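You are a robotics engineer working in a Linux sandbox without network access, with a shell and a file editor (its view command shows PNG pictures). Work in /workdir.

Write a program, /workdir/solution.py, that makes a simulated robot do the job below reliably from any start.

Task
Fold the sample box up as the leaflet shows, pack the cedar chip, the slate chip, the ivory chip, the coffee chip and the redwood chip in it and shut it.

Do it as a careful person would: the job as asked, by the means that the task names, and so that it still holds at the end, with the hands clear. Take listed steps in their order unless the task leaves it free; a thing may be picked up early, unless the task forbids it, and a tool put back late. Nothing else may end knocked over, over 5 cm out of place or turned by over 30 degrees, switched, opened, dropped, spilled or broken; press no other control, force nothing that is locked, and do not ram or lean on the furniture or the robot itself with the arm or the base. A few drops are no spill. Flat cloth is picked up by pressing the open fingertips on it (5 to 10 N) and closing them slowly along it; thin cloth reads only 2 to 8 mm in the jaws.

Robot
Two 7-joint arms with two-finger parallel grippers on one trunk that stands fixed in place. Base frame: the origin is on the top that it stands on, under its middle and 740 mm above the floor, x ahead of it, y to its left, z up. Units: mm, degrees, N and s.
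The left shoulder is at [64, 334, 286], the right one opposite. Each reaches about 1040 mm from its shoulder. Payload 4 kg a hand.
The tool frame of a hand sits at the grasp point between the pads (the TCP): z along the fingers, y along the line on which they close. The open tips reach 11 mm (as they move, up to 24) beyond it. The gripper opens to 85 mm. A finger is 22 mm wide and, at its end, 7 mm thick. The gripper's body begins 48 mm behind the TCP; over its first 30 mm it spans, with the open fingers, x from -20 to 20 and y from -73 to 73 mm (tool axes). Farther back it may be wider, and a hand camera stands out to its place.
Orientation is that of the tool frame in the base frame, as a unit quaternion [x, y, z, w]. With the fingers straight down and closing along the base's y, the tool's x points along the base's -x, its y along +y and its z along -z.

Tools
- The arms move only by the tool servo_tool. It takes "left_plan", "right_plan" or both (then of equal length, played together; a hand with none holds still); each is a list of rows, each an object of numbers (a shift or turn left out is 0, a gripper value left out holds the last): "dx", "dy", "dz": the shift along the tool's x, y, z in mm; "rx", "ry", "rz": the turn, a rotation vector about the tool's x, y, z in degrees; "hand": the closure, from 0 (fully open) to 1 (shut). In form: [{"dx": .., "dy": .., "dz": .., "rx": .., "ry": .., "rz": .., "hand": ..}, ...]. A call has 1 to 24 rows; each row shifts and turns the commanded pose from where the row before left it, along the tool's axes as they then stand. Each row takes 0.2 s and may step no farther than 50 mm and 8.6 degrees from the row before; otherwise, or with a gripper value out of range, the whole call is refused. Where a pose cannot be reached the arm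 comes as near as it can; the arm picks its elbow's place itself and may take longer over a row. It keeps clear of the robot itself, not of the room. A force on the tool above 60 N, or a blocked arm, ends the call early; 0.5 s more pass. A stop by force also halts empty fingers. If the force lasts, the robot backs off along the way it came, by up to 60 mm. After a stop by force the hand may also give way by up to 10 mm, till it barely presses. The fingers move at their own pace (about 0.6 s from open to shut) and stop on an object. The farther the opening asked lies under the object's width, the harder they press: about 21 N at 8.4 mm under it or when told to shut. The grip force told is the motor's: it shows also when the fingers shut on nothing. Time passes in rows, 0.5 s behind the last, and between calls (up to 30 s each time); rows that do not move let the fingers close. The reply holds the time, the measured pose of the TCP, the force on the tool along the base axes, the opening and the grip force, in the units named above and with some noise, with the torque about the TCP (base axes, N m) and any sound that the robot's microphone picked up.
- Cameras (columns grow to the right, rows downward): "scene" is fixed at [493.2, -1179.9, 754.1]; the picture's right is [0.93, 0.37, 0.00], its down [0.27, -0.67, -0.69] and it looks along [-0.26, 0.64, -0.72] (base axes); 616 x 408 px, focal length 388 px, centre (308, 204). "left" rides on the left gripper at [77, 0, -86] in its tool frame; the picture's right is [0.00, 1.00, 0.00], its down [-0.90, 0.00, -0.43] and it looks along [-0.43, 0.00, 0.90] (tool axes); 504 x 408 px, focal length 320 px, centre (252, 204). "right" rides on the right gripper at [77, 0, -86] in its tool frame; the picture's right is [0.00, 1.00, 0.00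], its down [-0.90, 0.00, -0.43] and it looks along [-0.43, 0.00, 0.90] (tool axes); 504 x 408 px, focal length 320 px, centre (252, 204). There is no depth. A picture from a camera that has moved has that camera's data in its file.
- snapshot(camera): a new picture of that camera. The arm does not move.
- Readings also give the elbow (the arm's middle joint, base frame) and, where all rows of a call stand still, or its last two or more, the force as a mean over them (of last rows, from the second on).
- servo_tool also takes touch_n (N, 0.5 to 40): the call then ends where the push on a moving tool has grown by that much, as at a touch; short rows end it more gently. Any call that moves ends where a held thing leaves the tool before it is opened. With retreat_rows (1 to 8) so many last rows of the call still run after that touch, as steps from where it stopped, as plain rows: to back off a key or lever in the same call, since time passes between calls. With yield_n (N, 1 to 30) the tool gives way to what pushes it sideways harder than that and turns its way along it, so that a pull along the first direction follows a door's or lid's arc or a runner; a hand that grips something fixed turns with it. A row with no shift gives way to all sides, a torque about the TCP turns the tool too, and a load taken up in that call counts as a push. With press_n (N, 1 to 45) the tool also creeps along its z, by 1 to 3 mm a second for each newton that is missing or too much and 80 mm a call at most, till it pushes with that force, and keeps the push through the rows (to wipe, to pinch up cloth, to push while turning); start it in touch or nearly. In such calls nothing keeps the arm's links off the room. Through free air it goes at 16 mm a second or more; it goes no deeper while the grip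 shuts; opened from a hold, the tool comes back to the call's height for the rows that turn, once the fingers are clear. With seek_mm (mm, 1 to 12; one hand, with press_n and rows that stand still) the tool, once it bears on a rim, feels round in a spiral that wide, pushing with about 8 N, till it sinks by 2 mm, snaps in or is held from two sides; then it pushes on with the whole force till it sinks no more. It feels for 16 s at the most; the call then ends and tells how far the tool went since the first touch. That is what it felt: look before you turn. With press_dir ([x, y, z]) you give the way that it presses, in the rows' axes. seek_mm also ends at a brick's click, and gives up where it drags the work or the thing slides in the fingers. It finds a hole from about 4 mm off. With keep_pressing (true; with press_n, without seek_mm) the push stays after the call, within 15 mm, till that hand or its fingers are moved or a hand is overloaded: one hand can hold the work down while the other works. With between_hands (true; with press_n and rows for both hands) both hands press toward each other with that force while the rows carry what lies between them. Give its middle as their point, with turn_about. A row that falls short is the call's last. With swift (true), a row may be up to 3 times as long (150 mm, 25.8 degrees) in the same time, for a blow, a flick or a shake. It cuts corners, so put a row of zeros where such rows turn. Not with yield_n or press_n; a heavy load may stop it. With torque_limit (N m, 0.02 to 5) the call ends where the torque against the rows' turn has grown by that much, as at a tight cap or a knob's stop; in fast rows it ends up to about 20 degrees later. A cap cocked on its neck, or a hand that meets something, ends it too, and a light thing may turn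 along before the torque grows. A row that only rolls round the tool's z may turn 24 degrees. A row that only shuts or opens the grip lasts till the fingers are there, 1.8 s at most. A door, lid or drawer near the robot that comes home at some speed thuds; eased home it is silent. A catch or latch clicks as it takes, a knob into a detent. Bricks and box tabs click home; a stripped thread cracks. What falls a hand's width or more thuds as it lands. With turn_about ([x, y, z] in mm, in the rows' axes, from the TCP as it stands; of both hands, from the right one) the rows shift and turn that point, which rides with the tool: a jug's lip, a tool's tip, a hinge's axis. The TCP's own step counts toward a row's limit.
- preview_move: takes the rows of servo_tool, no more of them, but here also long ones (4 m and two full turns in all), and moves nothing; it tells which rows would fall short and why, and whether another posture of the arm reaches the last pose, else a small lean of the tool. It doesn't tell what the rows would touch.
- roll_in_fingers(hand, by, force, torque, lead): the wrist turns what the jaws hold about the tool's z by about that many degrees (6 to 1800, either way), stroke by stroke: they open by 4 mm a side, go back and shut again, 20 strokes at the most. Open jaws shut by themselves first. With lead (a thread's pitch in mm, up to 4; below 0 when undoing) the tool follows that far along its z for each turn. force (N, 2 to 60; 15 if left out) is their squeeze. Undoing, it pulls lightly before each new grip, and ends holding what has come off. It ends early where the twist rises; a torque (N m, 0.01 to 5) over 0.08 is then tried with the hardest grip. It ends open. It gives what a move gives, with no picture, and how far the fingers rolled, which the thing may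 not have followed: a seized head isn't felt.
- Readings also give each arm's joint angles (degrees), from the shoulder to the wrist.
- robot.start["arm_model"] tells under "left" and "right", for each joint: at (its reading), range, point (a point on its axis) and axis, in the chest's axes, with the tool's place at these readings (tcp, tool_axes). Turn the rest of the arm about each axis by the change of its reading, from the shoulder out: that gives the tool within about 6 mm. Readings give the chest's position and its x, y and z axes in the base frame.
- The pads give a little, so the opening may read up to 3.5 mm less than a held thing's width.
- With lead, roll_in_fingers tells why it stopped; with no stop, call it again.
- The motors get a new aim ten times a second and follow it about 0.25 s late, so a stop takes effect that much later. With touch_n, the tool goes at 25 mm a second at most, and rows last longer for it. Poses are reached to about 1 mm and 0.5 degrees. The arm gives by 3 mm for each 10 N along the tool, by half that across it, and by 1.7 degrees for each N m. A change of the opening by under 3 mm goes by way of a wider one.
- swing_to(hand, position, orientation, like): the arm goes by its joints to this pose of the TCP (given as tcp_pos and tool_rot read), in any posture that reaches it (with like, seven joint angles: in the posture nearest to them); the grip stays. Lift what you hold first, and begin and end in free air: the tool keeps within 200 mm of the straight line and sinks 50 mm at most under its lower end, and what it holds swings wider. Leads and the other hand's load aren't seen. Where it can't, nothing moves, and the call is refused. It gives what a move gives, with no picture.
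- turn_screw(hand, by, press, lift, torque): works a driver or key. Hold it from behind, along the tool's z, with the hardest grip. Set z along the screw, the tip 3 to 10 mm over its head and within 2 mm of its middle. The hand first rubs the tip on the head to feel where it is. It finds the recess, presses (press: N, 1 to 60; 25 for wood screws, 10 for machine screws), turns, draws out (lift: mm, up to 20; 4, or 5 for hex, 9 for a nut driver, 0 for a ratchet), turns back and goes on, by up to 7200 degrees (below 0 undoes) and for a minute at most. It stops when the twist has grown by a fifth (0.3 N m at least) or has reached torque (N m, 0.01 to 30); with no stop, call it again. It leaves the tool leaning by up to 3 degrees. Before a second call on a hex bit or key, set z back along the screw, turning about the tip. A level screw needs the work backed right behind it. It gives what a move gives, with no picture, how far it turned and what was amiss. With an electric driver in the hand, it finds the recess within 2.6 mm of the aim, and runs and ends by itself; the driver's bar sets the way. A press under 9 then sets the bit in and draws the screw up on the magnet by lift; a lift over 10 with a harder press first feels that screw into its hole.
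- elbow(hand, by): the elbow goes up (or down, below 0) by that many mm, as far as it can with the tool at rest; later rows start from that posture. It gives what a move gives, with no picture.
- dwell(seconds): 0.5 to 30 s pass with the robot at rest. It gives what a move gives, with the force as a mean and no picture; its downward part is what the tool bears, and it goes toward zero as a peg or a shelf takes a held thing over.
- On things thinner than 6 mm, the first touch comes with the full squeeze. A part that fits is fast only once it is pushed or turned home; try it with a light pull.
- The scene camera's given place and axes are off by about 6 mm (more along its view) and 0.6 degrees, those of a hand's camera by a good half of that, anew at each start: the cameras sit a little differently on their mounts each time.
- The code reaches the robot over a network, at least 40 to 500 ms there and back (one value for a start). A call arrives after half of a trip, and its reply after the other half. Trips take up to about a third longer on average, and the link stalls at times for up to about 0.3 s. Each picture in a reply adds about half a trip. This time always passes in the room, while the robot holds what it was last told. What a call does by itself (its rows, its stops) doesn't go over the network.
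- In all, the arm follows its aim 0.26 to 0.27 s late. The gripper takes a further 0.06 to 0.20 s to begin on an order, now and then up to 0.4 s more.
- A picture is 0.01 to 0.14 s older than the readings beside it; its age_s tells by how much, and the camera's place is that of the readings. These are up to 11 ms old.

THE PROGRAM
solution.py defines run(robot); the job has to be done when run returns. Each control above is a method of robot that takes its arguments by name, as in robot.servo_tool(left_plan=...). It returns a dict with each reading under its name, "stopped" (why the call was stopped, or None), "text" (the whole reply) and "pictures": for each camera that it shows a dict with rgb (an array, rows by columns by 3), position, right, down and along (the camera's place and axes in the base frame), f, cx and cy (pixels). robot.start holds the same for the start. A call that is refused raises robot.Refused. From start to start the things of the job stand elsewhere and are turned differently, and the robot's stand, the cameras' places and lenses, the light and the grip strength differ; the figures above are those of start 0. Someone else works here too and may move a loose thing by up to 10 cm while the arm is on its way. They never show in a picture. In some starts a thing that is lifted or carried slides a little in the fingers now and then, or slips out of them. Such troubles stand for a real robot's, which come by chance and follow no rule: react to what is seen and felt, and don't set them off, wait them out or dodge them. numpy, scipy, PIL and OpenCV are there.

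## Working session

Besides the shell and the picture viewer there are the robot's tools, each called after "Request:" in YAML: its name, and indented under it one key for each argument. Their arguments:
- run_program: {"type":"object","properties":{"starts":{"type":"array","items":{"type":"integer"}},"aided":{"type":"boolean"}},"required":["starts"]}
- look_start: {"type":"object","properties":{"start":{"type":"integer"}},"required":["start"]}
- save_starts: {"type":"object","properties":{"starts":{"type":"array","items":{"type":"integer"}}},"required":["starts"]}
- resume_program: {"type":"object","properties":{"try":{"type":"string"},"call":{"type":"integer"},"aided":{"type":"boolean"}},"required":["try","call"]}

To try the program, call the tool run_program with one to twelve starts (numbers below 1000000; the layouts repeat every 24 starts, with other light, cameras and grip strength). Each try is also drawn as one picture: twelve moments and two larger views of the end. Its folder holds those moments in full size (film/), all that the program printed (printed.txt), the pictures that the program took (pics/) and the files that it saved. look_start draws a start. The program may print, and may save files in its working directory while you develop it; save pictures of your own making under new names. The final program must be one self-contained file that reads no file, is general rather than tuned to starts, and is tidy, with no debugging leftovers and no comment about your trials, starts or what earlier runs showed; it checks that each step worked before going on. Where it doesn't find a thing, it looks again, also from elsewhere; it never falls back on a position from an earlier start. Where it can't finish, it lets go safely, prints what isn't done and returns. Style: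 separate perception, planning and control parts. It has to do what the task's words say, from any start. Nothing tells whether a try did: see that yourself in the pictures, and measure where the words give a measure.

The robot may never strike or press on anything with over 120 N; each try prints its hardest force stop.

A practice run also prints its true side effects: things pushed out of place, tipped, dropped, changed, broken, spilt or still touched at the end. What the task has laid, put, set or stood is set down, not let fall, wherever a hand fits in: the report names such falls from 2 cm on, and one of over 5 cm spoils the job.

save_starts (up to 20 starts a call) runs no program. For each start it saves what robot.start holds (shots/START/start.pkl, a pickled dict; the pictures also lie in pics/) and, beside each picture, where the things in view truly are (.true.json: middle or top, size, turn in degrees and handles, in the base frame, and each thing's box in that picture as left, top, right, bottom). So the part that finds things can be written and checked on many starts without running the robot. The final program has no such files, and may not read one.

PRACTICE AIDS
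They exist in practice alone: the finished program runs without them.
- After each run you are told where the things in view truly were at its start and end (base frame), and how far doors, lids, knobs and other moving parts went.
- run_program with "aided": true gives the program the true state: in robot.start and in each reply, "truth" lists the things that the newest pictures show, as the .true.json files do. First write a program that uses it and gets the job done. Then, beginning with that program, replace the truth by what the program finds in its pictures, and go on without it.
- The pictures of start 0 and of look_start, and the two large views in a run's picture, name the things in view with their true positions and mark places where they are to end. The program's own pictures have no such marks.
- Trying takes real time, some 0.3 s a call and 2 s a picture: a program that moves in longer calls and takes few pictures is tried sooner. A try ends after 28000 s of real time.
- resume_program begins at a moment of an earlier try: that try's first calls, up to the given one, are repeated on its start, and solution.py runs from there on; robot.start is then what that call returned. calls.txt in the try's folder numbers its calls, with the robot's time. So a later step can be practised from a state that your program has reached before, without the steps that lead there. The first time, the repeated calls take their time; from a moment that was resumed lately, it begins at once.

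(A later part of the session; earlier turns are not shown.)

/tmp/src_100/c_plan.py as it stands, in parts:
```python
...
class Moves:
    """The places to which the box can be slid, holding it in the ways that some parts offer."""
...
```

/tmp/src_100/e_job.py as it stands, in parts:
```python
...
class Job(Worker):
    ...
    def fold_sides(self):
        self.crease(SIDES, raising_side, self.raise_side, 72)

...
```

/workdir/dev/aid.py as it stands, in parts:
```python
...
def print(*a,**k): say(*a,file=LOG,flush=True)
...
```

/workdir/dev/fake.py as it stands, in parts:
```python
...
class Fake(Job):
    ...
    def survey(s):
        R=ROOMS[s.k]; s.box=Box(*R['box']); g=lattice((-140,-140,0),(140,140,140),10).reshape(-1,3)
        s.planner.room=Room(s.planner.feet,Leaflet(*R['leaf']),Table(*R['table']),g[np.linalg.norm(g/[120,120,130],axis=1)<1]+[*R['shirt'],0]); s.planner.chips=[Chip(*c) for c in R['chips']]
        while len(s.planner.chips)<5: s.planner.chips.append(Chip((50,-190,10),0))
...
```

```bash
cd /workdir; cat src/c_steps.py
```

```text
# ---- the steps of folding ------------------------------------------------------------
# Each step takes the box's shape: the box as it is folded now, lying at the origin.

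SLOTS = [(0, 38), *((sign * x, y) for x in (53, 61, 69) for y in (-18, -30, 20) for sign in (-1, 1)), (0, -25)]
CHIP_GRIPS = [(pitch, offset, lengthwise) for pitch in range(-40, 41, 10)
              for offset, lengthwise in ((-15, 0), (0, 0), (15, 0), (0, 1))]
HOVER, CHIP_GAP = 95.0, 21.0


def except_for(*panels):
    moving = {member for panel in panels for member in family(panel)}
    return [panel for panel in NET if panel not in moving]


def stylus(box, crease, along, pitch, flip, edgewise=False):
    """Poses of a finger that bears on a panel, by how far out from its crease and how high it touches."""
    at, out, up = box.crease(crease)
    axis = np.cross(up, out)
    axis *= np.sign(axis @ (box.axes[:, 0] + box.axes[:, 1]))
    rot = turn(out, pitch) @ tool_frame(-up, flip * (axis if edgewise else out))
    thick, wide = (11, 7) if edgewise else (7, 11)
    at = at + axis * along + out * thick + up * (wide * abs(sind(pitch)) - CARD / 2)

    def pose(x, z, width=0.0, tilt=0.0):
        lean = turn(np.cross(up, out), tilt)
        return fingers(at + out * x + up * z + lean @ out * width / 2, lean @ rot, width)

    return pose


def on_outside(angle, radius):
    """Where, out from the crease and up from the table, a panel's outer face lies at this radius."""
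    return radius * cosd(angle) + CARD / 2 * sind(angle), radius * sind(angle) + CARD / 2 * (1 - cosd(angle))


def holding(shape, spots, states=()):
    """Shut fingers that press the base onto the table at one of the spots; on the lid, they tip the box back first."""
    def path(box, x, y, azimuth, pitch, flip):
        ahead = heading(box.yaw + azimuth)
        rot = tool_frame(ahead * sind(pitch) - UP * cosd(pitch), flip * np.cross(UP, ahead))
        raised = box.angles["back wall"] * np.array([1, 0.66, 0.33, 0.05]) if y > LID_Y else [0]
        tips = [box.origin + box.axes @ [x, y + (y - END_Y) * (cosd(a) - 1), CARD + (y - END_Y) * sind(a)] for a in raised]
        down = [fingers(tip + UP * (3 + 11 * sind(pitch)), rot) for tip in tips]
        return [lifted(down[0], 66)], down

    variants = [(*spot, azimuth, pitch, flip) for spot in spots for pitch in (0, 12, 24, 33, 42, 50, 58)
                for azimuth in range(0, 360, 20) for flip in FLIPS[:1 + (pitch > 0)]]
    return Part(shape, path, variants, lambda x, y, azimuth, pitch, flip: 0.3 * pitch + 4 * (flip < 0),
                [(state, NET) for state in states or [shape]], lambda x, y, *_: (x, y), keys=2)


def dragging(shape):
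    """One finger on the flat blank's balance point."""
    def path(box, azimuth, pitch):
        ahead = heading(box.yaw + azimuth)
        rot = tool_frame(ahead * sind(pitch) - UP * cosd(pitch), np.cross(UP, ahead))
        down = fingers(box.balance_point() * [1, 1, 0] + UP * (CARD + 3 + 11 * sind(pitch)), rot)
        return [lifted(down, 66)], [down]

    return Part(shape, path, itertools.product(range(0, 360, 30), (0, 15)), lambda azimuth, pitch: pitch, keys=2)


def side_grip(box, side, along, pitch, flip, height=22.0, width=0.0, out=0.0):
    base, _ = box.placement()
    rot = turn(base[:, 0], pitch) @ tool_frame(-base[:, 2], flip * base[:, 0])
    return fingers(box.point([side_sign(side) * (SIDE_X + out), along, height]), rot, width)


def closing_on_side(box, side, *grip):
    """Poses over the side, round it, and shut on it."""
    lean = 32 * cosd(box.angles[side])
    around = side_grip(box, side, *grip, 38.0, lean)
    shut = side_grip(box, side, *grip)
    return [lifted(around, 100 - grip[-1])], [around, side_grip(box, side, *grip, 20.0, 0.6 * lean), shut]


def gripping(shape, side):
    """A hand that takes the box by a side."""
    return Part(shape, lambda box, *grip: closing_on_side(box, side, *grip, 22.0),
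                itertools.product((-48, 0, 48), (-24, -12, 0, 12, 24), FLIPS),
                lambda along, pitch, flip: 0.3 * abs(pitch) + 0.08 * abs(along), [(shape, except_for(side))],
                keys=2, panel=side)


def best_slide(planner, box, steps, bound):
    """The least cost under `bound` of sliding the box and doing one of the steps, and the slide's legs or None."""
    shape, legs = box.moved(0, 0, 0), None
    grips = [gripping(shape, side) for side in SIDES if box.angles[side] > 60]
    for stride in (40.0, 20.0, 10.0) if grips else (20.0, 10.0):
        moves = Moves(planner, box, grips or [dragging(shape)], bool(grips), stride)
        bound, place = moves.best_place(steps, bound)
        if place is not None:
            legs = moves.legs(place)
        if bound <= BEARABLE:
            break
    return bound, legs


def squaring(shape, side):
    return Step([gripping(shape, side)])


def raising_side(shape, side):
    """The finger bites the side's edge and lifts it a little, then gets under it and folds it well over."""
    def path(box, along, pitch, flip):
        pose, start = stylus(box, side, along, pitch, flip, True), np.clip(box.angles[side], 20, 75)
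        low = max(WALL * sind(start) - 13, 1)
        under = [pose(WALL * cosd(start) + 12, low)]
        under += [pose(WALL * cosd(a) - 4, WALL * (sind(a) - sind(start)) + low) for a in np.linspace(start, 75, 6)]
        over = [pose(x - 3, z) for x, z in (on_outside(a, 38) for a in (90, 105, 120, 135, 150, 158))]
        return [pose(WALL + 10, 70)], [pose(WALL + 5, 5)], under + over, [pose(-15, 40), pose(10, 55), pose(10, 100)]

    sign = side_sign(side)
    work = Part(shape, path, itertools.product(range(-40, 61, 20), range(-15, 16, 5), FLIPS),
                lambda along, pitch, flip: 0.3 * abs(pitch) + 0.06 * pitch ** 2 + 0.1 * abs(along), [(shape, except_for(side))],
                lambda along, *_: (sign * (SIDE_X + WALL + 5), along))
    spots = itertools.product((0, -20 * sign, -40 * sign), range(-40, 61, 20))
    return Step([work, holding(shape, spots)], [shape.folded({side: 90})],
                together=lambda work, hold: 0.2 * abs(hold[0]) + 3 * abs(hold[1] - work[0]))


def turning_ear(shape, ear):
    """The finger pushes the ear's tip round, well past square."""
    side, length = NET[ear][0], np.ptp(NET[ear][3][:, 1])
    start = shape.angles[ear] - 25 if shape.angles[ear] > 20 else -55

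    def path(box, roll, lean, azimuth):
        rot = turn(heading(box.yaw + azimuth), lean) @ tool_frame(-UP, heading(box.yaw + roll))
        _, out, inward = (unit(v * [1, 1, 0]) for v in box.crease(ear))
        hinge = box.point([side_sign(side) * (SIDE_X + 20), NET[ear][1][1], CARD / 2], side) * [1, 1, 0]

        def pose(a):
            radial, ahead = out * cosd(a) + inward * sind(a), inward * cosd(a) - out * sind(a)
            radius, height = np.interp(a, [40, 90], [length - 2, length - 14]), np.interp(a, [0, 50], [16, 24])
            return fingers(hinge + radial * radius - ahead * 14 + UP * height, rot)

        return [lifted(pose(start), 70)], [pose(a) for a in np.linspace(start, 144, 10)], [pose(119), lifted(pose(104), 70)]

    leans = [(0, 0), *itertools.product((10, 20), range(0, 360, 45))]
    work = Part(shape, path, [(roll, *lean) for roll in range(0, 360, 45) for lean in leans],
                lambda roll, lean, azimuth: lean + 3 * (roll % 90 > 0), [(shape, except_for(side))], keys=6)
    return Step([work, holding(shape, itertools.product((-70, 0, 70), (-40, 0, 40)))],
                together=lambda work, hold: 0.02 * abs(hold[1]))


TILT = 66.0


def tilting(shape, wall):
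    """A hand grips a side and rocks the box onto an end wall, which creases that wall alone.

    The fingers stand close to the ear, which stops the side from pivoting far in a weak grip.
    """
    end = np.sign(NET[wall][1][1])

    def path(box, sign, pitch, flip):
        side, grip = SIDES[int(sign > 0)], (end * 66, pitch, flip, 10 + 11 * abs(sind(pitch)))
        rocking = [lifted(side_grip(box.folded({wall: a}, wall), side, *grip), -np.interp(a, [25, 45], [0, 3]))
                   for a in np.linspace(0, TILT, 7)[1:]]
        return *closing_on_side(box, side, *grip), rocking

    states = [shape.folded({wall: a}, wall) for a in (TILT / 3, 2 * TILT / 3, TILT)]
    work = Part(shape, path, itertools.product(FLIPS, end * np.array([0, 10, 20]), FLIPS),
                lambda sign, pitch, flip: abs(pitch - 8 * end))
    work.plates = [plate for state in states for plate in state.plates()]
    return Step([work], states, [(x, end * y) for x in (-85, 85) for y in (END_Y, 180)])


def bending_over(box, along, pitch, flip, first_pitch):
    """A finger raises the front wall by the inner wall and bends that over; then the fingers spread."""
    start, bent = np.clip(box.angles["front wall"], 14, 70), box.angles["wall top"] + box.angles["inner wall"]

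    def behind(wall, bend, back=0):
        pose = stylus(box, "front wall", along, np.interp(wall, [start, 80], [first_pitch, pitch]), flip)
        a, x, z = wall + bend, WALL * cosd(wall) + back, WALL * sind(wall)
        if a < 95:
            return pose(x + 51 * cosd(a) + 5, max(z + 51 * sind(a) - np.interp(a, [22, 65, 90], [28, 14, 9]), 7))
        out, up = on_outside(a, np.interp(a, [90, 140], [43, 38]))
        return pose(x + out - 3.5, z + up)

    pose, bent = stylus(box, "front wall", along, pitch, flip), max(bent, 0)
    return ([behind(start, bent, 16)] + [behind(wall, bent) for wall in (*np.linspace(start, 75, 6), 85, 92)]
            + [behind(90, max(bend, bent)) for bend in (15, 30, 45, 60, 75, 88)]
            + [pose(-43, 53, width) for width in (8, 16, 24, 32, 40, 48)] + [pose(-43, 45, 48), pose(-43, 37, 43)])


def catching(box, along, pitch, flip):
    """For a wall that has sprung back: one finger keeps the inner wall down while the other pushes the wall upright."""
    pose, start = stylus(box, "front wall", along, pitch, flip), max(box.angles["front wall"], 10)
    if start > 75:
        return [pose(-43, 53, 48), pose(-43, 37, 43)]
    upright = [pose(WALL * cosd(a) + 1, max(WALL * sind(a) - 8, 7)) for a in np.linspace(start, 86, 7)]
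    return ([pose(WALL * cosd(start) + 18, 7)] + upright + upright[-1:] * 30 + [pose(45, 30), pose(45, 100)]
            + [pose(-10, 100, 70, 18), pose(-10, 51, 70, 18)] + [pose(-12, 51, width, 18) for width in (60, 50)]
            + [pose(x, 51, 40, 18) for x in (-19, -31, -43)] + [pose(-43, 42, 39, 6), pose(-43, 35, 39)])


def rolling(shape):
    """The open fingers roll the inner wall down inside the front wall, squeeze the two together and press the tabs home."""
    def path(box, along, pitch, flip, first_pitch):
        pose, sways = stylus(box, "front wall", along, pitch, flip), 3.5 * np.array([1, 2, 3, 4, 4, 3, 2, 1, 0])
        sprung = box.angles["wall top"] + box.angles["inner wall"] > 75
        raising = catching(box, along, pitch, flip) if sprung else bending_over(box, along, pitch, flip, first_pitch)
        down = [pose(-43, 28, 39), pose(-41, 20, 36), pose(-38, 14, 33)]
        shut = [pose(-5 - width, 8, width) for width in (27, 21, 15, 9)] + [pose(-10.5, 8)] * 4
        rocking = [stylus(box, "front wall", along, pitch + sway, flip)(-8, 10) for sway in (*-sways, *sways)]
        return ([lifted(raising[0], 80)], raising, down + shut, rocking,
                [pose(-25.5, 12, 30)] * 3 + [pose(-25.5, 100, 30)], [pose(-10.5, 80)] * 3 + [pose(-10.5, 57)])

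    variants = itertools.product(range(-75, 76, 25), range(-20, 21, 10), FLIPS, (-25, -12, 0, 12, 25))
    work = Part(shape, path, [v for v in variants if abs(v[1] - v[3]) < 30],
                lambda along, pitch, flip, first: 0.7 * abs(pitch) + 0.3 * abs(first) + 0.1 * abs(along),
                [(shape, except_for("front wall", "left front ear", "right front ear"))], keys=16)
    states = [shape.folded({"front wall": 90, "wall top": min(a, 90), "inner wall": max(a - 90, 0)}) for a in (30, 60, 90, 135)]
    hold = holding(shape, itertools.product(range(-75, 76, 25), (35, 68)), [shape, *states])
    return Step([work, hold], states[:1], [(-60, -END_Y), (60, -END_Y)], lambda work, hold: 0.4 * abs(hold[0] - work[0]))


def crimping(shape, panel):
    """The fingers take a wing or the flap by its edge, rock the lid onto the table and turn the panel over."""
    wing, depth = "wing" in panel, 23.0
    length, end = (40, 106) if wing else (38, 112)

    def path(box, skew, flip):
        start = box.angles[panel]

        def pose(a, raised=1.0, askew=0.0, width=0.0, back=0.0):
            state = box.folded({"back wall": 2 + (box.angles["back wall"] - 2) * raised, "lid": box.angles["lid"] * raised})
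            at, out, up = state.crease(panel)
            at = at + state.placement("lid")[0][:, 1] * 8 * wing
            radial, normal = out * cosd(a) + up * sind(a), up * cosd(a) - out * sind(a)
            closing = up * cosd(a + askew) - out * sind(a + askew)
            rot = turn(closing, skew) @ tool_frame(-out * cosd(a + askew) - up * sind(a + askew), flip * closing)
            tip = (at + radial * (length - depth / cosd(askew) + 9 * abs(sind(skew)))
                   + normal * CARD / 2 - closing * max(width, CARD) / 2)
            return fingers(tip - rot[:, 2] * back, rot, max(width, CARD))[0], rot, width

        askew = max((45 if wing else 35) - start, 0)
        close = [pose(start, 1, askew, 45, 2)]
        close += [pose(start + askew - m, 1, m, (depth * sind(m) / cosd(m) + CARD) * (m > 0)) for m in np.linspace(askew, 0, 5)]
        close += close[-1:] * 2
        released = pose(65)
        return ([pose(start, 1, askew, 45, 70)], close, [pose(70, 0.5), pose(90, 0), pose(end, 0)],
                [pose(90, 0), pose(70, 0.3), released] + [opened(released, 35)] * 3
                + [shifted(opened(released, 35), -70 * released[1][:, 2])])

    work = Part(shape, path, itertools.product(range(-30, 31, 15), FLIPS), lambda skew, flip: 0.4 * abs(skew), keys=14)
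    return Step([work], [shape.folded({}, "back wall")], [(-70, 235), (70, 235), (0, END_Y)] if wing else [(-80, 150), (80, 150)])


def flattening(shape):
    """One hand holds the lid down on the table while the other folds the flap right over."""
    def path(box, along, pitch, flip):
        pose = stylus(box.folded({}, "back wall"), "lid flap", along, pitch, flip, True)
        over = [pose(x - 1, z) for x, z in (on_outside(a, 30) for a in (75, 90, 105, 120, 135, 150, 163))]
        return [pose(35, 110)], [pose(35, 22)] + over, [pose(-15, 30), pose(10, 40), pose(20, 110)]

    rocked = shape.folded({}, "back wall")
    work = Part(shape, path, itertools.product((-50, 0, 50), range(-20, 21, 10), FLIPS),
                lambda along, pitch, flip: 0.7 * abs(pitch) + 0.04 * abs(along), [(rocked, except_for("lid flap"))],
                lambda along, *_: (along, 235))
    return Step([work, holding(shape, itertools.product(range(-50, 51, 25), (165, 195, 225)), [rocked])], [rocked],
                together=lambda work, hold: 0.05 * abs(hold[0] - work[0]))


def chip_pose(chip, grip, turned, height, gap=CHIP_GAP):
    """The pose with the fingertips beside a chip, open by `gap` more than it, and `height` over its underside when shut."""
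    pitch, offset, lengthwise = grip
    closing, span = heading(chip.yaw + turned + 90 * lengthwise), CHIP[int(lengthwise)]
    tip = chip.centre + np.cross(UP, closing) * offset + UP * (height - CHIP[2] / 2 + 11 * abs(sind(pitch)))
    return opened(fingers(tip, turn(closing, pitch) @ tool_frame(-UP, closing), span), min(span + gap, OPEN))


def chip_path(chip, grip, turned):
    return [chip_pose(chip, grip, turned, height) for height in (HOVER, 25, 5)]


def free_slots(packed):
    """Places in the box's frame for the next chip: first beside those that are packed, then on top of one."""
    lower = [chip for chip in packed if chip.centre[2] < CHIP[2]]
    upper = [chip.block for chip in packed if chip not in lower]
    outline = level(rim(CHIP_OUTLINE, 8.0, 0.0)[0])
    places = [np.array([*slot, CARD + CHIP[2] / 2]) for slot in SLOTS]
    places = [place for place in places if block_gap(place + outline, 0.0, [chip.block for chip in lower]) > 4.5]
    tops = [np.clip(chip.centre + UP * CHIP[2], [-53, -30, 0], [53, 42, WALL]) for chip in lower[::-1]]
    return places + [top for top in tops if block_gap(top + outline, 0.0, upper) > 4.5]


def slot_place(box, slot):
    return Chip(box.point(slot), box.yaw)


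def packing(shape, slot, packed, chip, hand, picks):
    """The hand sets a chip down in a slot, in the grip with which it picked the chip up."""
    def path(box, *variant):
        over, near, down = (chip_pose(slot_place(box, slot), variant[:3], variant[3], height, 8)
                            for height in (120 - slot[2], 25, 5))
        return [over], [near, down]

    variants = [(*grip, turned) for grip in picks for turned in (0, 180)]
    gaps = block_gap(hand_spheres(*stack([path(shape, *variant)[1][1] for variant in variants])), HAND_RADII,
                     [neighbour.block for neighbour in packed])
    work = Part(shape, path, variants, lambda *variant: picks[variant[:3]][0], [(shape, NET)], allowed=gaps >= 3)
    work.errand = np.array([hand_spheres(*stack([chip_pose(chip, grip, picks[grip][1], height) for height in (14, HOVER)]))
                            for grip in map(tuple, work.variants[:, :3])])
    return Step([work], footing=list(itertools.product((-85, 85), (-60, 60))), hands=[hand])


def lid_edge_angle(box):
    edge = box.local(box.point([0, FLAP_Y, 0], "lid"))
    return np.degrees(np.arctan2(edge[2], edge[1] - END_Y))


def creasing_lid(shape):
    """One finger raises the lid and bends it forward while the other hand stands as a stop before the box."""
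    def path(box, pitch, flip, lean):
        x, y = box.axes[:, 0], box.axes[:, 1]
        rot, start = turn(x, -lean) @ turn(y, pitch) @ tool_frame(-UP, flip * y), lid_edge_angle(box)

        def pose(out, height):
            return fingers(box.point([0, END_Y + out + 7, height + 11 * abs(sind(pitch))]), rot)

        def behind(a, back=0):
            return pose(212 * cosd(a) + 5 + back, 212 * sind(a) - np.interp(a, [24, 90], [35, 25]))

        over = [pose(out, height + WALL) for out, height in (on_outside(90 + a, 140) for a in (10, 20, 30, 40))]
        return ([lifted(behind(start, 12), 80)], [behind(start, 12)] + [behind(a) for a in np.linspace(start, 90, 5)] + over,
                [over[0], behind(75), behind(55), lifted(behind(50, 12), 70)])

    def stop(box, pitch, lean, flip):
        x, y = box.axes[:, 0], box.axes[:, 1]
        there = fingers(box.point([0, -END_Y - 10.5, 18]), turn(x, lean) @ turn(y, pitch) @ tool_frame(-UP, flip * y))
        return [shifted(there, 80 * UP - 8 * y)], [shifted(there, -8 * y), there]

    states = [shape.folded({"back wall": a, "lid": b}) for a, b in ((55, 0), (90, 0), (90, 40))]
    work = Part(shape, path, itertools.product(range(-30, 31, 10), FLIPS, (0, 10)),
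                lambda pitch, flip, lean: 0.5 * abs(pitch) + 0.3 * lean)
    helper = Part(shape, stop, itertools.product(range(-50, 51, 10), (10, 20, 30), FLIPS),
                  lambda pitch, lean, flip: 0.2 * abs(pitch), [(states[-1], NET)])
    return Step([work, helper], states, list(itertools.product((-85, 85), (-70, 55))))


def tucking(shape):
    """Each hand takes a corner of the lid between its open fingers, so that the wing is held in as the lid comes down."""
    askew, width = 25, 55.0

    def path(box, sign, pitch, flip):
        y, outward = box.axes[:, 1], sign * box.axes[:, 0]

        def on(a, out=0.0, radius=128.0, off=0.0):
            normal, radial = y * cosd(a) + UP * sind(a), UP * cosd(a) - y * sind(a)
            closing = outward * cosd(askew) - normal * sind(askew)
            rot = turn(closing * sign, pitch) @ tool_frame(-UP + closing * closing[2], flip * closing)
            inner = (box.point([0, END_Y, WALL + CARD / 2]) + radial * radius
                     + normal * (CARD / 2 + 11 * abs(rot[:, 0] @ normal) + off)
                     + outward * (WING_X - 6 - width * cosd(askew) + 11 * abs(rot[:, 0] @ outward) + out))
            return fingers(inner + closing * width / 2, rot, width)

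        def behind(a, back=0):
            return shifted(on(0, 35, 163.5), y * (210 * cosd(a) + back) + UP * (210 * sind(a) - 240))

        start = min(lid_edge_angle(box), 90)
        rise = [behind(start, 16)] + [behind(a) for a in np.linspace(start, 90, 3)] + [on(14, 35), on(28, 35)]
        down = [on(28, 18)] + [on(a) for a in (28, 38, 48, 58, 68)]
        return [lifted(rise[0], 80)], rise, down, [on(68, 16), on(68, 16, off=12), lifted(on(68, 16, off=12), 90)]

    parts = [Part(shape, path, itertools.product([sign], range(-30, 31, 10), FLIPS),
                  lambda sign, pitch, flip: 0.3 * abs(pitch), keys=12) for sign in FLIPS]
    states = [shape.folded({"back wall": 90, "lid": a}) for a in (10, 45, 66)]
    return Step(parts, states[:2], list(itertools.product((-85, 85), (-70, 55))), then=closing_lid(states[2]))


def closing_lid(shape):
    """The open fingers straddle the lid's edge, so that the flap is held in as it enters; then they press the lid home."""
    askew, width = 10, 55.0

    def path(box, along, pitch, flip):
        closing = box.axes[:, 1] * cosd(askew) + UP * sind(askew)
        rot = turn(closing, pitch) @ tool_frame(-UP + closing * closing[2], flip * closing)

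        def on_lid(a, y):
            return box.point([along, y, WALL + CARD + (END_Y - y) * cosd(a) / sind(a) + 11 * abs(sind(pitch))])

        def astride(a, front):
            return fingers(on_lid(a, front + width * cosd(askew)) - closing * width / 2, rot, width)

        start = min(box.angles["lid"], 74) - 3
        entering = [astride(start, -90), astride(max(start, 68), -77), *(astride(a, -71) for a in (72, 76, 81))]
        leaving = [lifted(astride(81, -78), 3), lifted(astride(81, -78), 60)]
        above = fingers(on_lid(60, -28), rot)
        home = [fingers(on_lid(76, -30), rot), fingers(on_lid(86, -32), rot), fingers(on_lid(91, -37), rot)]
        return [lifted(entering[0], 80)], entering, leaving + [above] * 3, home, [lifted(home[-1], 15), lifted(home[-1], 150)]

    return Step([Part(shape, path, itertools.product((-30, 0, 30), range(-30, 31, 10), FLIPS),
                      lambda along, pitch, flip: 0.3 * abs(pitch) + 0.1 * abs(along))], footing=[(0, -60)])
```

```bash
cd /workdir; sed -n 288,338p src/e_job.py; cat src/d_ctl.py; cat dev/aid.py
```

```text
                    self.lost_at = hands.aim[hand][0] * [1, 1, 0]
                pose = hands.aim[hand]
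                if pose[0][2] < 200:
                    pose = opened(pose, min(hands.width(hand) + 16, OPEN) if hands.width(hand) > 1 else 0.0)
                    away = shifted(pose, -45 * pose[1][:, 2])
                    hands.arrive(hand, [pose] * 3 + [away, lifted(away, max(150 - away[0][2], 20))], 15)
            except (Trouble, hands.robot.Refused) as trouble:
                print("While backing off:", trouble)
        self.laden = None

    # ---- the chips -------------------------------------------------------------------

    def recover_chips(self):
        """Looks for a chip that was dropped or moved, and takes it off the card if it lies there."""
        if self.lost_at is None:
            return
        near, self.lost_at = self.lost_at, None
        self.seek_chips([], near)
        if self.missing() and covers("base", self.box.local(near)[:2], 15):
            print("A chip fell into the box.")
            self.count_as_packed(Chip(near + UP * CHIP[2] / 2, self.box.yaw))
        for chip in [chip for chip in self.planner.chips if chip.centre[2] > CHIP[2] / 2 + 1]:
            try:
                self.set_aside(chip, self.box.card_points())
            except Trouble as trouble:
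                print("A chip stays where it fell:", trouble)
                self.back_off()
                if chip in self.planner.chips and covers("base", self.box.local(chip.centre)[:2]):
                    self.planner.chips.remove(chip)
                    self.count_as_packed(chip)

    def count_as_packed(self, chip):
        self.packed.append(Chip(self.box.local(chip.centre), chip.yaw - self.box.yaw))

    def clear(self, busy):
        """Sets aside the chips that lie near the `busy` points, or else the nearest one."""
        near = KDTree(busy)
        chips = sorted(self.planner.chips, key=lambda chip: near.query(chip.centre)[0])
        for chip in chips[:max(sum(near.query(chip.centre)[0] < 55 for chip in chips), 1)]:
            self.set_aside(chip, busy)

    def set_aside(self, chip, busy):
        hand, grip, there, turned = self.planner.store(chip, self.plates(), busy)
        with self.carrying(hand, chip, grip, chip_path(there, grip, turned)):
            self.put(hand, chip_path(there, grip, turned))
        self.planner.chips.append(fit_chip([self.view(hand)], there)[0])

    @contextlib.contextmanager
    def carrying(self, hand, chip, grip, poses):
        """Picks a chip up for a way through the poses, and puts it back if that fails."""
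        ways = self.planner.picks(hand, chip, self.plates()) if chip in self.planner.chips else {}


# ======================================================================================
# Control
# ======================================================================================

class Hands:
    """Turns poses into servo rows and keeps the latest readings."""

    def __init__(self, robot, planner):
        self.robot, self.planner, self.arms, self.reading = robot, planner, planner.arms, robot.start
        self.aim = {hand: self.pose(hand) for hand in HANDS}
        self.clicks = 0

    def note(self, reply):
        if "left_tcp_pos" in reply:
            self.reading = reply
        self.clicks += sum(line.count("click") for line in reply["text"].splitlines() if "heard" in line)
        return reply

    def pose(self, hand):
        return (np.array(self.reading[hand + "_tcp_pos"], float),
                Rotation.from_quat(self.reading[hand + "_tool_rot"]).as_matrix(), self.width(hand))

    def body(self, hand):
        return self.arms[hand].spheres(*self.pose(hand), np.array(self.reading[hand + "_elbow"], float))

    def force(self, hand):
        return np.array(self.reading[hand + "_force"], float)

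    def width(self, hand):
        return float(np.clip(self.reading[hand + "_width"], 0, OPEN))

    def holds(self, hand):
        """Whether the fingers press on something thicker than card."""
        return self.width(hand) > max(self.aim[hand][2] + 8, 15) and self.reading[hand + "_gripper_force"] > 5

    def picture(self, camera):
        return self.note(self.robot.snapshot(camera=camera))["pictures"][camera]

    def dwell(self, seconds):
        self.note(self.robot.dwell(seconds=seconds))

    def waypoints(self, paths, step):
        """Equally long paths, cut into poses that are one row apart."""
        last, points = dict(self.aim), []
        for poses in zip(*paths.values()):
            spins = [Rotation.from_matrix(last[hand][1].T @ pose[1]).as_rotvec(degrees=True) for hand, pose in zip(paths, poses)]
            count = int(max(np.ceil(max(np.linalg.norm(pose[0] - last[hand][0]) / step, np.linalg.norm(spin) / 8.0, 1))
                            for hand, pose, spin in zip(paths, poses, spins)))
            for t in np.arange(1, count) / count:
                points.append({hand: (last[hand][0] * (1 - t) + pose[0] * t,
                                      last[hand][1] @ turn(spin, np.linalg.norm(spin) * t), last[hand][2])
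                               for hand, pose, spin in zip(paths, poses, spins)})
            points.append(dict(zip(paths, poses)))
            last |= points[-1]
        return points

    def rows(self, hand, points):
        rows = []
        for (p, rot, _), (q, goal, width) in itertools.pairwise([self.aim[hand]] + [point[hand] for point in points]):
            values = [*(q - p) @ rot, *Rotation.from_matrix(rot.T @ goal).as_rotvec(degrees=True), np.clip(1 - width / OPEN, 0, 1)]
            rows.append(dict(zip(("dx", "dy", "dz", "rx", "ry", "rz", "hand"), map(float, values))))
        return rows

    def forecast(self, hand, points):
        """Row by row: how far the elbow strays from the planned posture, and the arm's gaps to the room and the other arm."""
        arm, joints, body, rows = self.arms[hand], np.array(self.reading[hand + "_joint angles"]), self.body(other(hand)), []
        for pose in (point[hand] for point in points):
            joints, elbow = arm.follow(joints, pose)
            centres, radii = (part[LINKS] for part in arm.spheres(*pose, elbow))
            stray = np.linalg.norm(elbow - arm.posture(*pose[:2])[0]) + 100 * (joints[5] < 9 or abs(joints[6]) > 173)
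            rows.append((stray, (self.planner.room.gap(centres) - radii).min(), body_gap(centres, radii, body)))
        return np.array(rows).T

    def rows_in_shape(self, hand, points, free):
        """Sees to it that the elbow is where the planner counts on it, and tells for how many rows it stays so."""
        for again in (False, True):
            stray, *gaps = self.forecast(hand, points[:24])
            amiss = (stray > (50 if free else 80)) | (stray > 15) & (np.min(gaps, 0) < 12)
            count = np.append(amiss, True).argmax()
            if count >= min(3, len(points)):
                return count
            if not again:
                self.reshape(hand) if free else self.note(self.robot.elbow(hand=hand, by=300))
        if gaps[0][:3].min() < -8 and stray[:3].max() > 15:
            raise Trouble(f"the {hand} elbow would touch something")
        return 3

    def reshape(self, hand):
        """In free air, brings the arm to the planned posture."""
        p, rot, width = self.aim[hand]
        if self.reading[hand + "_joint angles"][5] < 0:
            p = p + UP * max(300 - p[2], 0)
        try:
            self.note(self.robot.swing_to(hand=hand, position=p.tolist(), like=self.arms[hand].joints((p, rot)).tolist(),
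                                          orientation=Rotation.from_matrix(rot).as_quat().tolist()))
        except self.robot.Refused:
            self.note(self.robot.elbow(hand=hand, by=300))
        self.aim[hand] = opened(self.pose(hand), width)

    def settle(self, hand):
        """Reshapes the arm if it is not in the planned posture."""
        if self.forecast(hand, [self.aim])[0, 0] > 20:
            self.reshape(hand)

    def move(self, paths, step=45.0, holding=False, free=False, **options):
        """Runs one or both hands through their poses; True if a touch ended the move early."""
        points = self.waypoints(paths, step)
        while points:
            count = 24 if options else min(self.rows_in_shape(hand, points, free) for hand in paths)
            batch = points[:count]
            reply = self.note(self.robot.servo_tool(**{hand + "_plan": self.rows(hand, batch) for hand in paths}, **options))
            stopped, points = reply["stopped"] or "", points[count:]
            self.aim |= batch[-1]
            if not (stopped or options or "out of reach" in reply["text"] or "short by" in reply["text"]):
                continue
            for hand in paths:
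                self.resync(hand)
            if "left the tool" in stopped and not holding:
                row = re.search(r"row (\d+)", stopped)
                points = batch[int(row.group(1)) if row else count:] + points
            elif stopped and "touch_n" in options and "as much as was asked" in stopped:
                return True
            elif stopped or not options and max(np.linalg.norm(self.aim[hand][0] - batch[-1][hand][0]) for hand in paths) > 12:
                raise Trouble(f"the move of the {' and '.join(paths)} hand ended early: {stopped or 'out of reach'}")
            if points:
                points = self.waypoints({hand: [point[hand] for point in points] for hand in paths}, 48.0)
        return False

    def go(self, hand, poses, step=45.0, **options):
        return self.move({hand: poses}, step, **options)

    def arrive(self, hand, poses, step=45.0, **options):
        """A move that ends in free air, where the reading tells the true aim."""
        self.go(hand, list(poses) + [poses[-1]] * 2, step, **options)
        self.aim[hand] = opened(self.pose(hand), poses[-1][2])

    def cruise(self, hand, poses, holding=False):
        """A move through free air that ends in the planned posture."""
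        self.arrive(hand, poses, holding=holding, free=True)
        self.settle(hand)

    def resync(self, hand):
        """Takes the pose that the arm is told to hold from its measured pose and its give under load."""
        p, rot, _ = self.pose(hand)
        self.aim[hand] = p - rot @ (rot.T @ self.force(hand) * [0.15, 0.15, 0.35]), rot, self.aim[hand][2]

    def press(self, hand, force, rows=8, **options):
        """Pushes straight down with a set force."""
        self.go(hand, [self.aim[hand]] * rows, press_n=float(force),
                press_dir=[float(v) for v in -self.aim[hand][1][2]], **options)

    def lift(self, hand, height=70.0):
        """Eases off what the hand presses on and rises."""
        self.resync(hand)
        self.arrive(hand, [lifted(self.aim[hand], up) for up in (6, 12, height)])

import pickle,time,traceback,os,sys,glob,builtins
LOG=open('log.txt','w'); say=builtins.print
def print(*a,**k): say(*a,file=LOG,flush=True)
np.set_printoptions(precision=1,suppress=True,linewidth=250)
AB=lambda n:''.join(w[0] for w in n.split()) if n!='lid' else 'lid'
class Dev(Job):
    CHEAT=False
    def __init__(s,robot):
        super().__init__(robot); s.T={}; s.fresh=set(); note=s.hands.note; s.n=-1; s.k=0; s.maxf={h:0 for h in HANDS}; s.grip=0; s.t0=time.process_time()
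        def n2(rep):
            s.n+=1
            for t in rep.get('truth',[]) or []: s.T[t['name']]=t; s.fresh.add(t['name'])
            if rep.get('stopped') and 'was asked' not in rep['stopped']: print(f'  [{s.n}] STOP',rep['stopped'][:110],[rep[h+'_joint angles'] for h in HANDS])
            for l in rep['text'].splitlines():
                if s.n and ('heard' in l or 'short' in l or 'reach' in l) and not l.endswith('can: row 1'): print(f'  [{s.n}] TEXT',l[-120:],*([] if 'heard' in l else [rep[h+'_joint angles'] for h in HANDS]))
            for h in HANDS:
                if h+'_force' in rep: s.maxf[h]=max(s.maxf[h],np.linalg.norm(rep[h+'_force']))
            s.grip=max(s.grip,*[rep.get(h+'_gripper_force',0) for h in HANDS]); return note(rep)
        s.hands.note=n2; n2(robot.start)
        for name in 'raise_side turn_ear tilt square roll crimp flatten crease_lid tuck close_lid slide pack_one set_aside'.split(): setattr(s,name,s.traced(name,getattr(s,name)))
    def traced(s,name,f):
        def g(*a):
            s.save(); s.grip=0; s.maxf={h:0 for h in HANDS}
            d=[x if isinstance(x,str) else (x.hand[0],x.variant.astype(int).tolist()) if isinstance(x,Share) else x if isinstance(x,tuple) else x.centre if isinstance(x,Chip) else x[-1] if name=='slide' else '' for x in a]
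            print(f'[{s.n}] {name}',*d,flush=True); r=f(*a); print(f'    -> F {s.maxf["left"]:.0f} {s.maxf["right"]:.0f} G{s.grip:.0f} |',s.angles(),flush=True); return r
        return g
    def true_angles(s): return {p:abs(s.T['sample box '+p]['now'])*np.sign(s.T['sample box '+p]['now']) for p in NET if 'sample box '+p in s.T and 'now' in s.T['sample box '+p]}
    def angles(s): return ' '.join(f'{AB(p)}{a:.0f}' for p,a in s.true_angles().items() if abs(a)>2)
    def save(s):
        r=s.planner.room; b=s.box
        pickle.dump(dict(box=(b.origin,b.yaw,b.angles),chips=[(c.centre,c.yaw) for c in s.planner.chips],mounts=s.mounts,T=s.T,aim=s.hands.aim,extra=s.extra()),open(f'state{s.n}.pkl','wb'))
    def extra(s): return [(c.centre,c.yaw) for c in s.packed]
    def view(s,camera,picture=None):
        picture=picture or s.hands.picture(camera); v=super().view(camera,picture); v.picture=picture; return v
    def packv(s,views): return [(v.camera,{k:(cv2.imencode('.png',x)[1] if k=='rgb' else x) for k,x in v.picture.items()},v.body) for v in views]
    def do(s):
        for f in s.stages().values(): f()
        s.back_off()
    def calibrated(s,views,spare):
        pickle.dump(dict(views=s.packv(views),T=s.T,box=(s.box.origin,s.box.yaw),leaflet=(s.leaflet.origin,bearing(s.leaflet.axes[:,0]))),open('survey.pkl','wb'))
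        r=super().calibrated(views,spare); print('calibrated',r,[round(float(agreement(s.box,[v],least=60)),2) for v in views]); return r
    def overlook(s,scenes):
        r=super().overlook(scenes); print(f'[{s.n}] overlook',len(scenes),r[1],s.box.origin[:2],s.leaflet.origin[:2],'%.0f'%bearing(s.leaflet.axes[:,0]),r[0].yaw,r[0].reaches); return r
    def map_table(s,views,scenes):
        super().map_table(views,scenes); print('leaflet',s.leaflet.origin[:2],'%.0f'%bearing(s.leaflet.axes[:,0])); t=s.T.get('sample box'); P=s.planner
        pickle.dump(dict(room=(P.room.field,P.room.flat_field,P.room.table.yaw,P.room.table.reaches),colours=s.table_colours,leaflet=(s.leaflet.origin,bearing(s.leaflet.axes[:,0]))),open('room.pkl','wb'))
        if t: print('survey',len(views),(s.box.origin-t['centre'])[:2],'%.1f'%wrap(s.box.yaw-t['yaw']),P.room.table.yaw,P.room.table.reaches,s.chip_err(P.chips))
    def chip_err(s,chips):
        TC=[v['centre'] for n,v in s.T.items() if 'chip' in n]
        return [round(min(np.linalg.norm(c.centre-x) for x in TC)) for c in chips] if TC else ''
    def seek_chips(s,views,near=None):
        n=s.n; v=super().seek_chips(views,near)
        if near is not None or s.n>n:
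            print(f'  [{n}-{s.n}] seek',near,len(v),'missing',s.missing(),s.chip_err(s.planner.chips)); pickle.dump(dict(views=s.packv(v),T=s.T,mounts=s.mounts,box=(s.box.origin,s.box.yaw,s.box.angles)),open(f'seek{s.n}.pkl','wb'))
        return v
    def count_as_packed(s,chip):
        super().count_as_packed(chip); print(f'  [{s.n}] packed',s.packed[-1].centre,'%.0f'%wrap(s.packed[-1].yaw),s.chip_err([chip]))
    def locate(s,views,creases=()):
        b=s.box; s.k+=1; t=s.T.get('sample box'); fresh=s.fresh; s.fresh=set()
        pickle.dump(dict(views=s.packv(views),box=(b.origin,b.yaw,b.angles,b.rests_on),creases=creases,T=s.T,fresh=fresh,mounts=s.mounts,n=s.n),open(f'loc{s.n:04d}.pkl','wb'))
        ok=super().locate(views,creases); e=s.box.origin-b.origin
        if not ok: print(f'  [{s.n}] SEE unsure',[v.camera for v in views]); return ok
        if np.linalg.norm(e)>8 or abs(wrap(s.box.yaw-b.yaw))>3: print(f'  [{s.n}] box shifted',e[:2],'%.0f'%wrap(s.box.yaw-b.yaw))
        if t and b.rests_on=='base' and 'sample box' in fresh:
            A={c:a for c,a in s.true_angles().items() if 'sample box '+c in fresh}; e=(s.box.origin-t['centre'])[:2]; y=wrap(s.box.yaw-t['yaw'])
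            ea={AB(c):(round(s.box.angles[c]),round(A[c])) for c in A if abs(s.box.angles[c]-A[c])>(6 if c in creases else 14) and (c in creases or s.box.angles[c])}
            if np.linalg.norm(e)>4 or abs(y)>1.5 or ea: print(f'  [{s.n}] SEE err',e,'%.1f'%y,ea)
            if s.CHEAT and (np.linalg.norm(e)>8 or abs(y)>3 or any(abs(s.box.angles[c]-A[c])>15 for c in creases if c in A)):
                print('  CHEATED'); s.box=Box(t['centre'],t['yaw'],s.box.angles|{c:A[c] for c in creases if c in A})
        return ok
class Shim:
    def __init__(s,robot,start): s.r=robot; s.start=start
    def __getattr__(s,k): return getattr(s.r,k)
def resume(robot,name,n,state=None):
    d='/workdir/runs/'+name; k=int(name.split('start')[1])%24; st=pickle.load(open(f'/workdir/shots/{k}/start.pkl','rb'))
    J=Dev(Shim(robot,st)); J.hands.note(robot.start); J.n=n; J.hands.aim={h:J.hands.pose(h) for h in HANDS}
    R=pickle.load(open(d+'/room.pkl','rb')); pickle.dump(R,open('room.pkl','wb')); r=J.planner.room; r.field,r.flat_field=R['room'][:2]; r.table=Table(*R['room'][2:]); J.table_colours=R['colours']; J.leaflet=Leaflet(R['leaflet'][0][:2],R['leaflet'][1])
    m=state or max(x for x in (int(f.split('state')[-1][:-4]) for f in glob.glob(d+'/state*.pkl')) if x<=n); S=pickle.load(open(f'{d}/state{m}.pkl','rb'))
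    J.box=Box(*S['box']); J.planner.chips=[Chip(*c) for c in S['chips']]; J.mounts.update(S['mounts']); J.T=S['T']|J.T if False else dict(S['T'])
    J.packed=[Chip(*c) for c in S['extra']]
    if m==n: J.hands.aim={h:opened(J.hands.pose(h),S['aim'][h][2]) for h in HANDS}
    return J
def share(J,step,i,hand,variant):
    part=step.parts[i]; sh=Share(hand,part,0); sh.variant=np.array(variant,float); return sh
def guarded(J,f):
    try: f(); say('DONE')
    except Exception: print(f'[{J.n}] FAIL',traceback.format_exc()[-700:]); say('FAIL',traceback.format_exc().splitlines()[-1][:200])
    say('calls',J.n,'cpu %.0f'%(time.process_time()-J.t0),J.angles())
def run(robot):
    J=Dev(robot); guarded(J,J.do)
def verbose(J,h,chunk=3,n=30,pic=True):
    H=J.hands; go=H.go
    def g(hand,poses,step=45.,**o):
        if hand!=h or o: return go(hand,poses,step,**o)
        for i in range(0,len(poses),chunk):
            go(hand,poses[i:i+chunk],step)
            if pic: J.view(h)
            print(f'   [{J.n}]',J.box.local(H.pose(h)[0]+H.pose(h)[1][:,2]*tip_reach(H.width(h))),'w%.1f'%H.width(h),H.force(h)@J.box.axes,J.angles()[:n])
    H.go=g
```

```bash
cd /workdir; cat > /tmp/mem.py <<'E'
import resource,sys
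sys.argv=sys.argv[:2]
src=open('/workdir/dev/fake.py').read().split("if __name__")[0]
exec(src)
_M=Moves.__init__
def init(s,pl,box,parts,turning,stride):
    t=time.time(); _M(s,pl,box,parts,turning,stride); print('Moves',stride,len(s.places),len(s.points),len(s.grips),'t %.1f'%(time.time()-t),'rss',resource.getrusage(0).ru_maxrss//1024,flush=True)
Moves.__init__=init
_B=Moves.best_place
def bp(s,*a,**k):
    t=time.time(); r=_B(s,*a,**k); print('   best',r,'t %.1f'%(time.time()-t),'rss',resource.getrusage(0).ru_maxrss//1024,flush=True); return r
Moves.best_place=bp
J=Fake(int(sys.argv[1])); J.survey(); print('rss',resource.getrusage(0).ru_maxrss//1024); J.fold_sides(); print('\n'.join(J.log))
E
timeout 400 python /tmp/mem.py 4; sed -n 360,385p src/c_plan.py; grep -n "def card_points" -A16 src/a_geom.py; dmesg 2>/dev/null | tail -5; cat /sys/fs/cgroup/memory.events 2>/dev/null; cat /sys/fs/cgroup/memory.max /sys/fs/cgroup/memory.peak 2>/dev/null
```

```text
rss 232
Moves 20.0 99 267 48 t 0.1 rss 232
   best (np.float64(58.29739211684493), None) t 0.4 rss 232
Moves 10.0 274 267 48 t 0.1 rss 232
   best (np.float64(58.29739211684493), None) t 1.2 rss 232
Moves 20.0 148 267 48 t 0.1 rss 232
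   best (np.float64(38.29739211684493), None) t 0.3 rss 232
Moves 40.0 598 267 60 t 1.0 rss 586
   best (np.float64(87.21932064286031), np.int64(464)) t 0.6 rss 586
Moves 20.0 2473 267 60 t 2.2 rss 899
   best (np.float64(77.97013246093418), np.int64(2103)) t 2.3 rss 899
Moves 10.0 7911 267 60 t 4.1 rss 1195
   best (np.float64(75.45754877663009), np.int64(6372)) t 6.1 rss 1195
Moves 40.0 1056 267 60 t 0.7 rss 1195
   best (np.float64(55.45754877663009), None) t 0.7 rss 1195
Moves 20.0 4042 267 60 t 1.4 rss 1195
   best (np.float64(55.45754877663009), None) t 3.1 rss 1195
Moves 10.0 10127 267 60 t 2.9 rss 1195
   best (np.float64(55.45754877663009), None) t 9.5 rss 1195
Moves 40.0 629 267 60 t 1.2 rss 1195
   best (np.float64(45.77373368273228), None) t 0.6 rss 1195
right side 63 [('l', [0, 10, -1]), ('r', [-40, 0, 300, 50, 1])] t=3
   lr>[131 627  15]
left side 51 [('l', [-40, 15, -1]), ('r', [0, -40, 100, 58, -1])] t=40
            lengths, neighbours = KDTree(nodes * scale).query(nodes * scale, min(25, len(nodes)))
            graph = np.zeros((len(nodes), len(nodes)), np.float32)
            np.put_along_axis(graph, neighbours, lengths + 60, 1)
            graph = sparse.csr_matrix(np.maximum(graph, graph.T))
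            for _ in range(150):
                previous, chain = dijkstra(graph, indices=1, return_predecessors=True)[1], [0]
                while previous[chain[-1]] >= 0:
                    chain.append(previous[chain[-1]])
                if chain[-1] != 1:
                    return
                yield nodes[chain]
                for u, v in itertools.pairwise(chain):
                    if margin(line(nodes[u], nodes[v])).min() < need:
                        graph[u, v] = graph[v, u] = np.inf

        need = min(0.0, margin(ends).min() - 3)
        for q in map(along, detours()):
            if margin(q).min() >= need:
                return [(*pose, goal[2]) for pose in zip(*arm.decode(q))][:-1] + [goal]
        raise Trouble(f"no free path for the {hand} hand")

    def waiting_poses(self, hand, now, plates, body):
        """Poses on its own side in which an idle hand is well out of the way, nearest first."""
        arm = self.arms[hand]
        q = np.array([(azimuth * np.sign(arm.foot[1]), radius, height, 0, 0, 0) for azimuth in range(-30, 121, 15)
                      for radius in (320, 420, 520) for height in (240, 340, 440)], float)
231:    def card_points(self):
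232-        """Points along all the panels' edges and over their faces."""
233-        return np.concatenate([self.point(level(spots, CARD / 2), panel) for panel, spots in PANEL_SPOTS.items()])
234-
235-    def balance_point(self):
236-        middles, _, halves = (np.array(part) for part in zip(*self.plates()))
237-        return np.average(middles, 0, halves.prod(1))
238-
239-
240-class Chip:
241-    """A chip lying flat: its middle and the direction of its short side."""
242-
243-    def __init__(self, centre, yaw):
244-        self.centre, self.yaw = np.asarray(centre, float), float(yaw)
245-        self.axes = turn(UP, self.yaw)
246-        self.block = self.centre, self.axes, CHIP / 2
```

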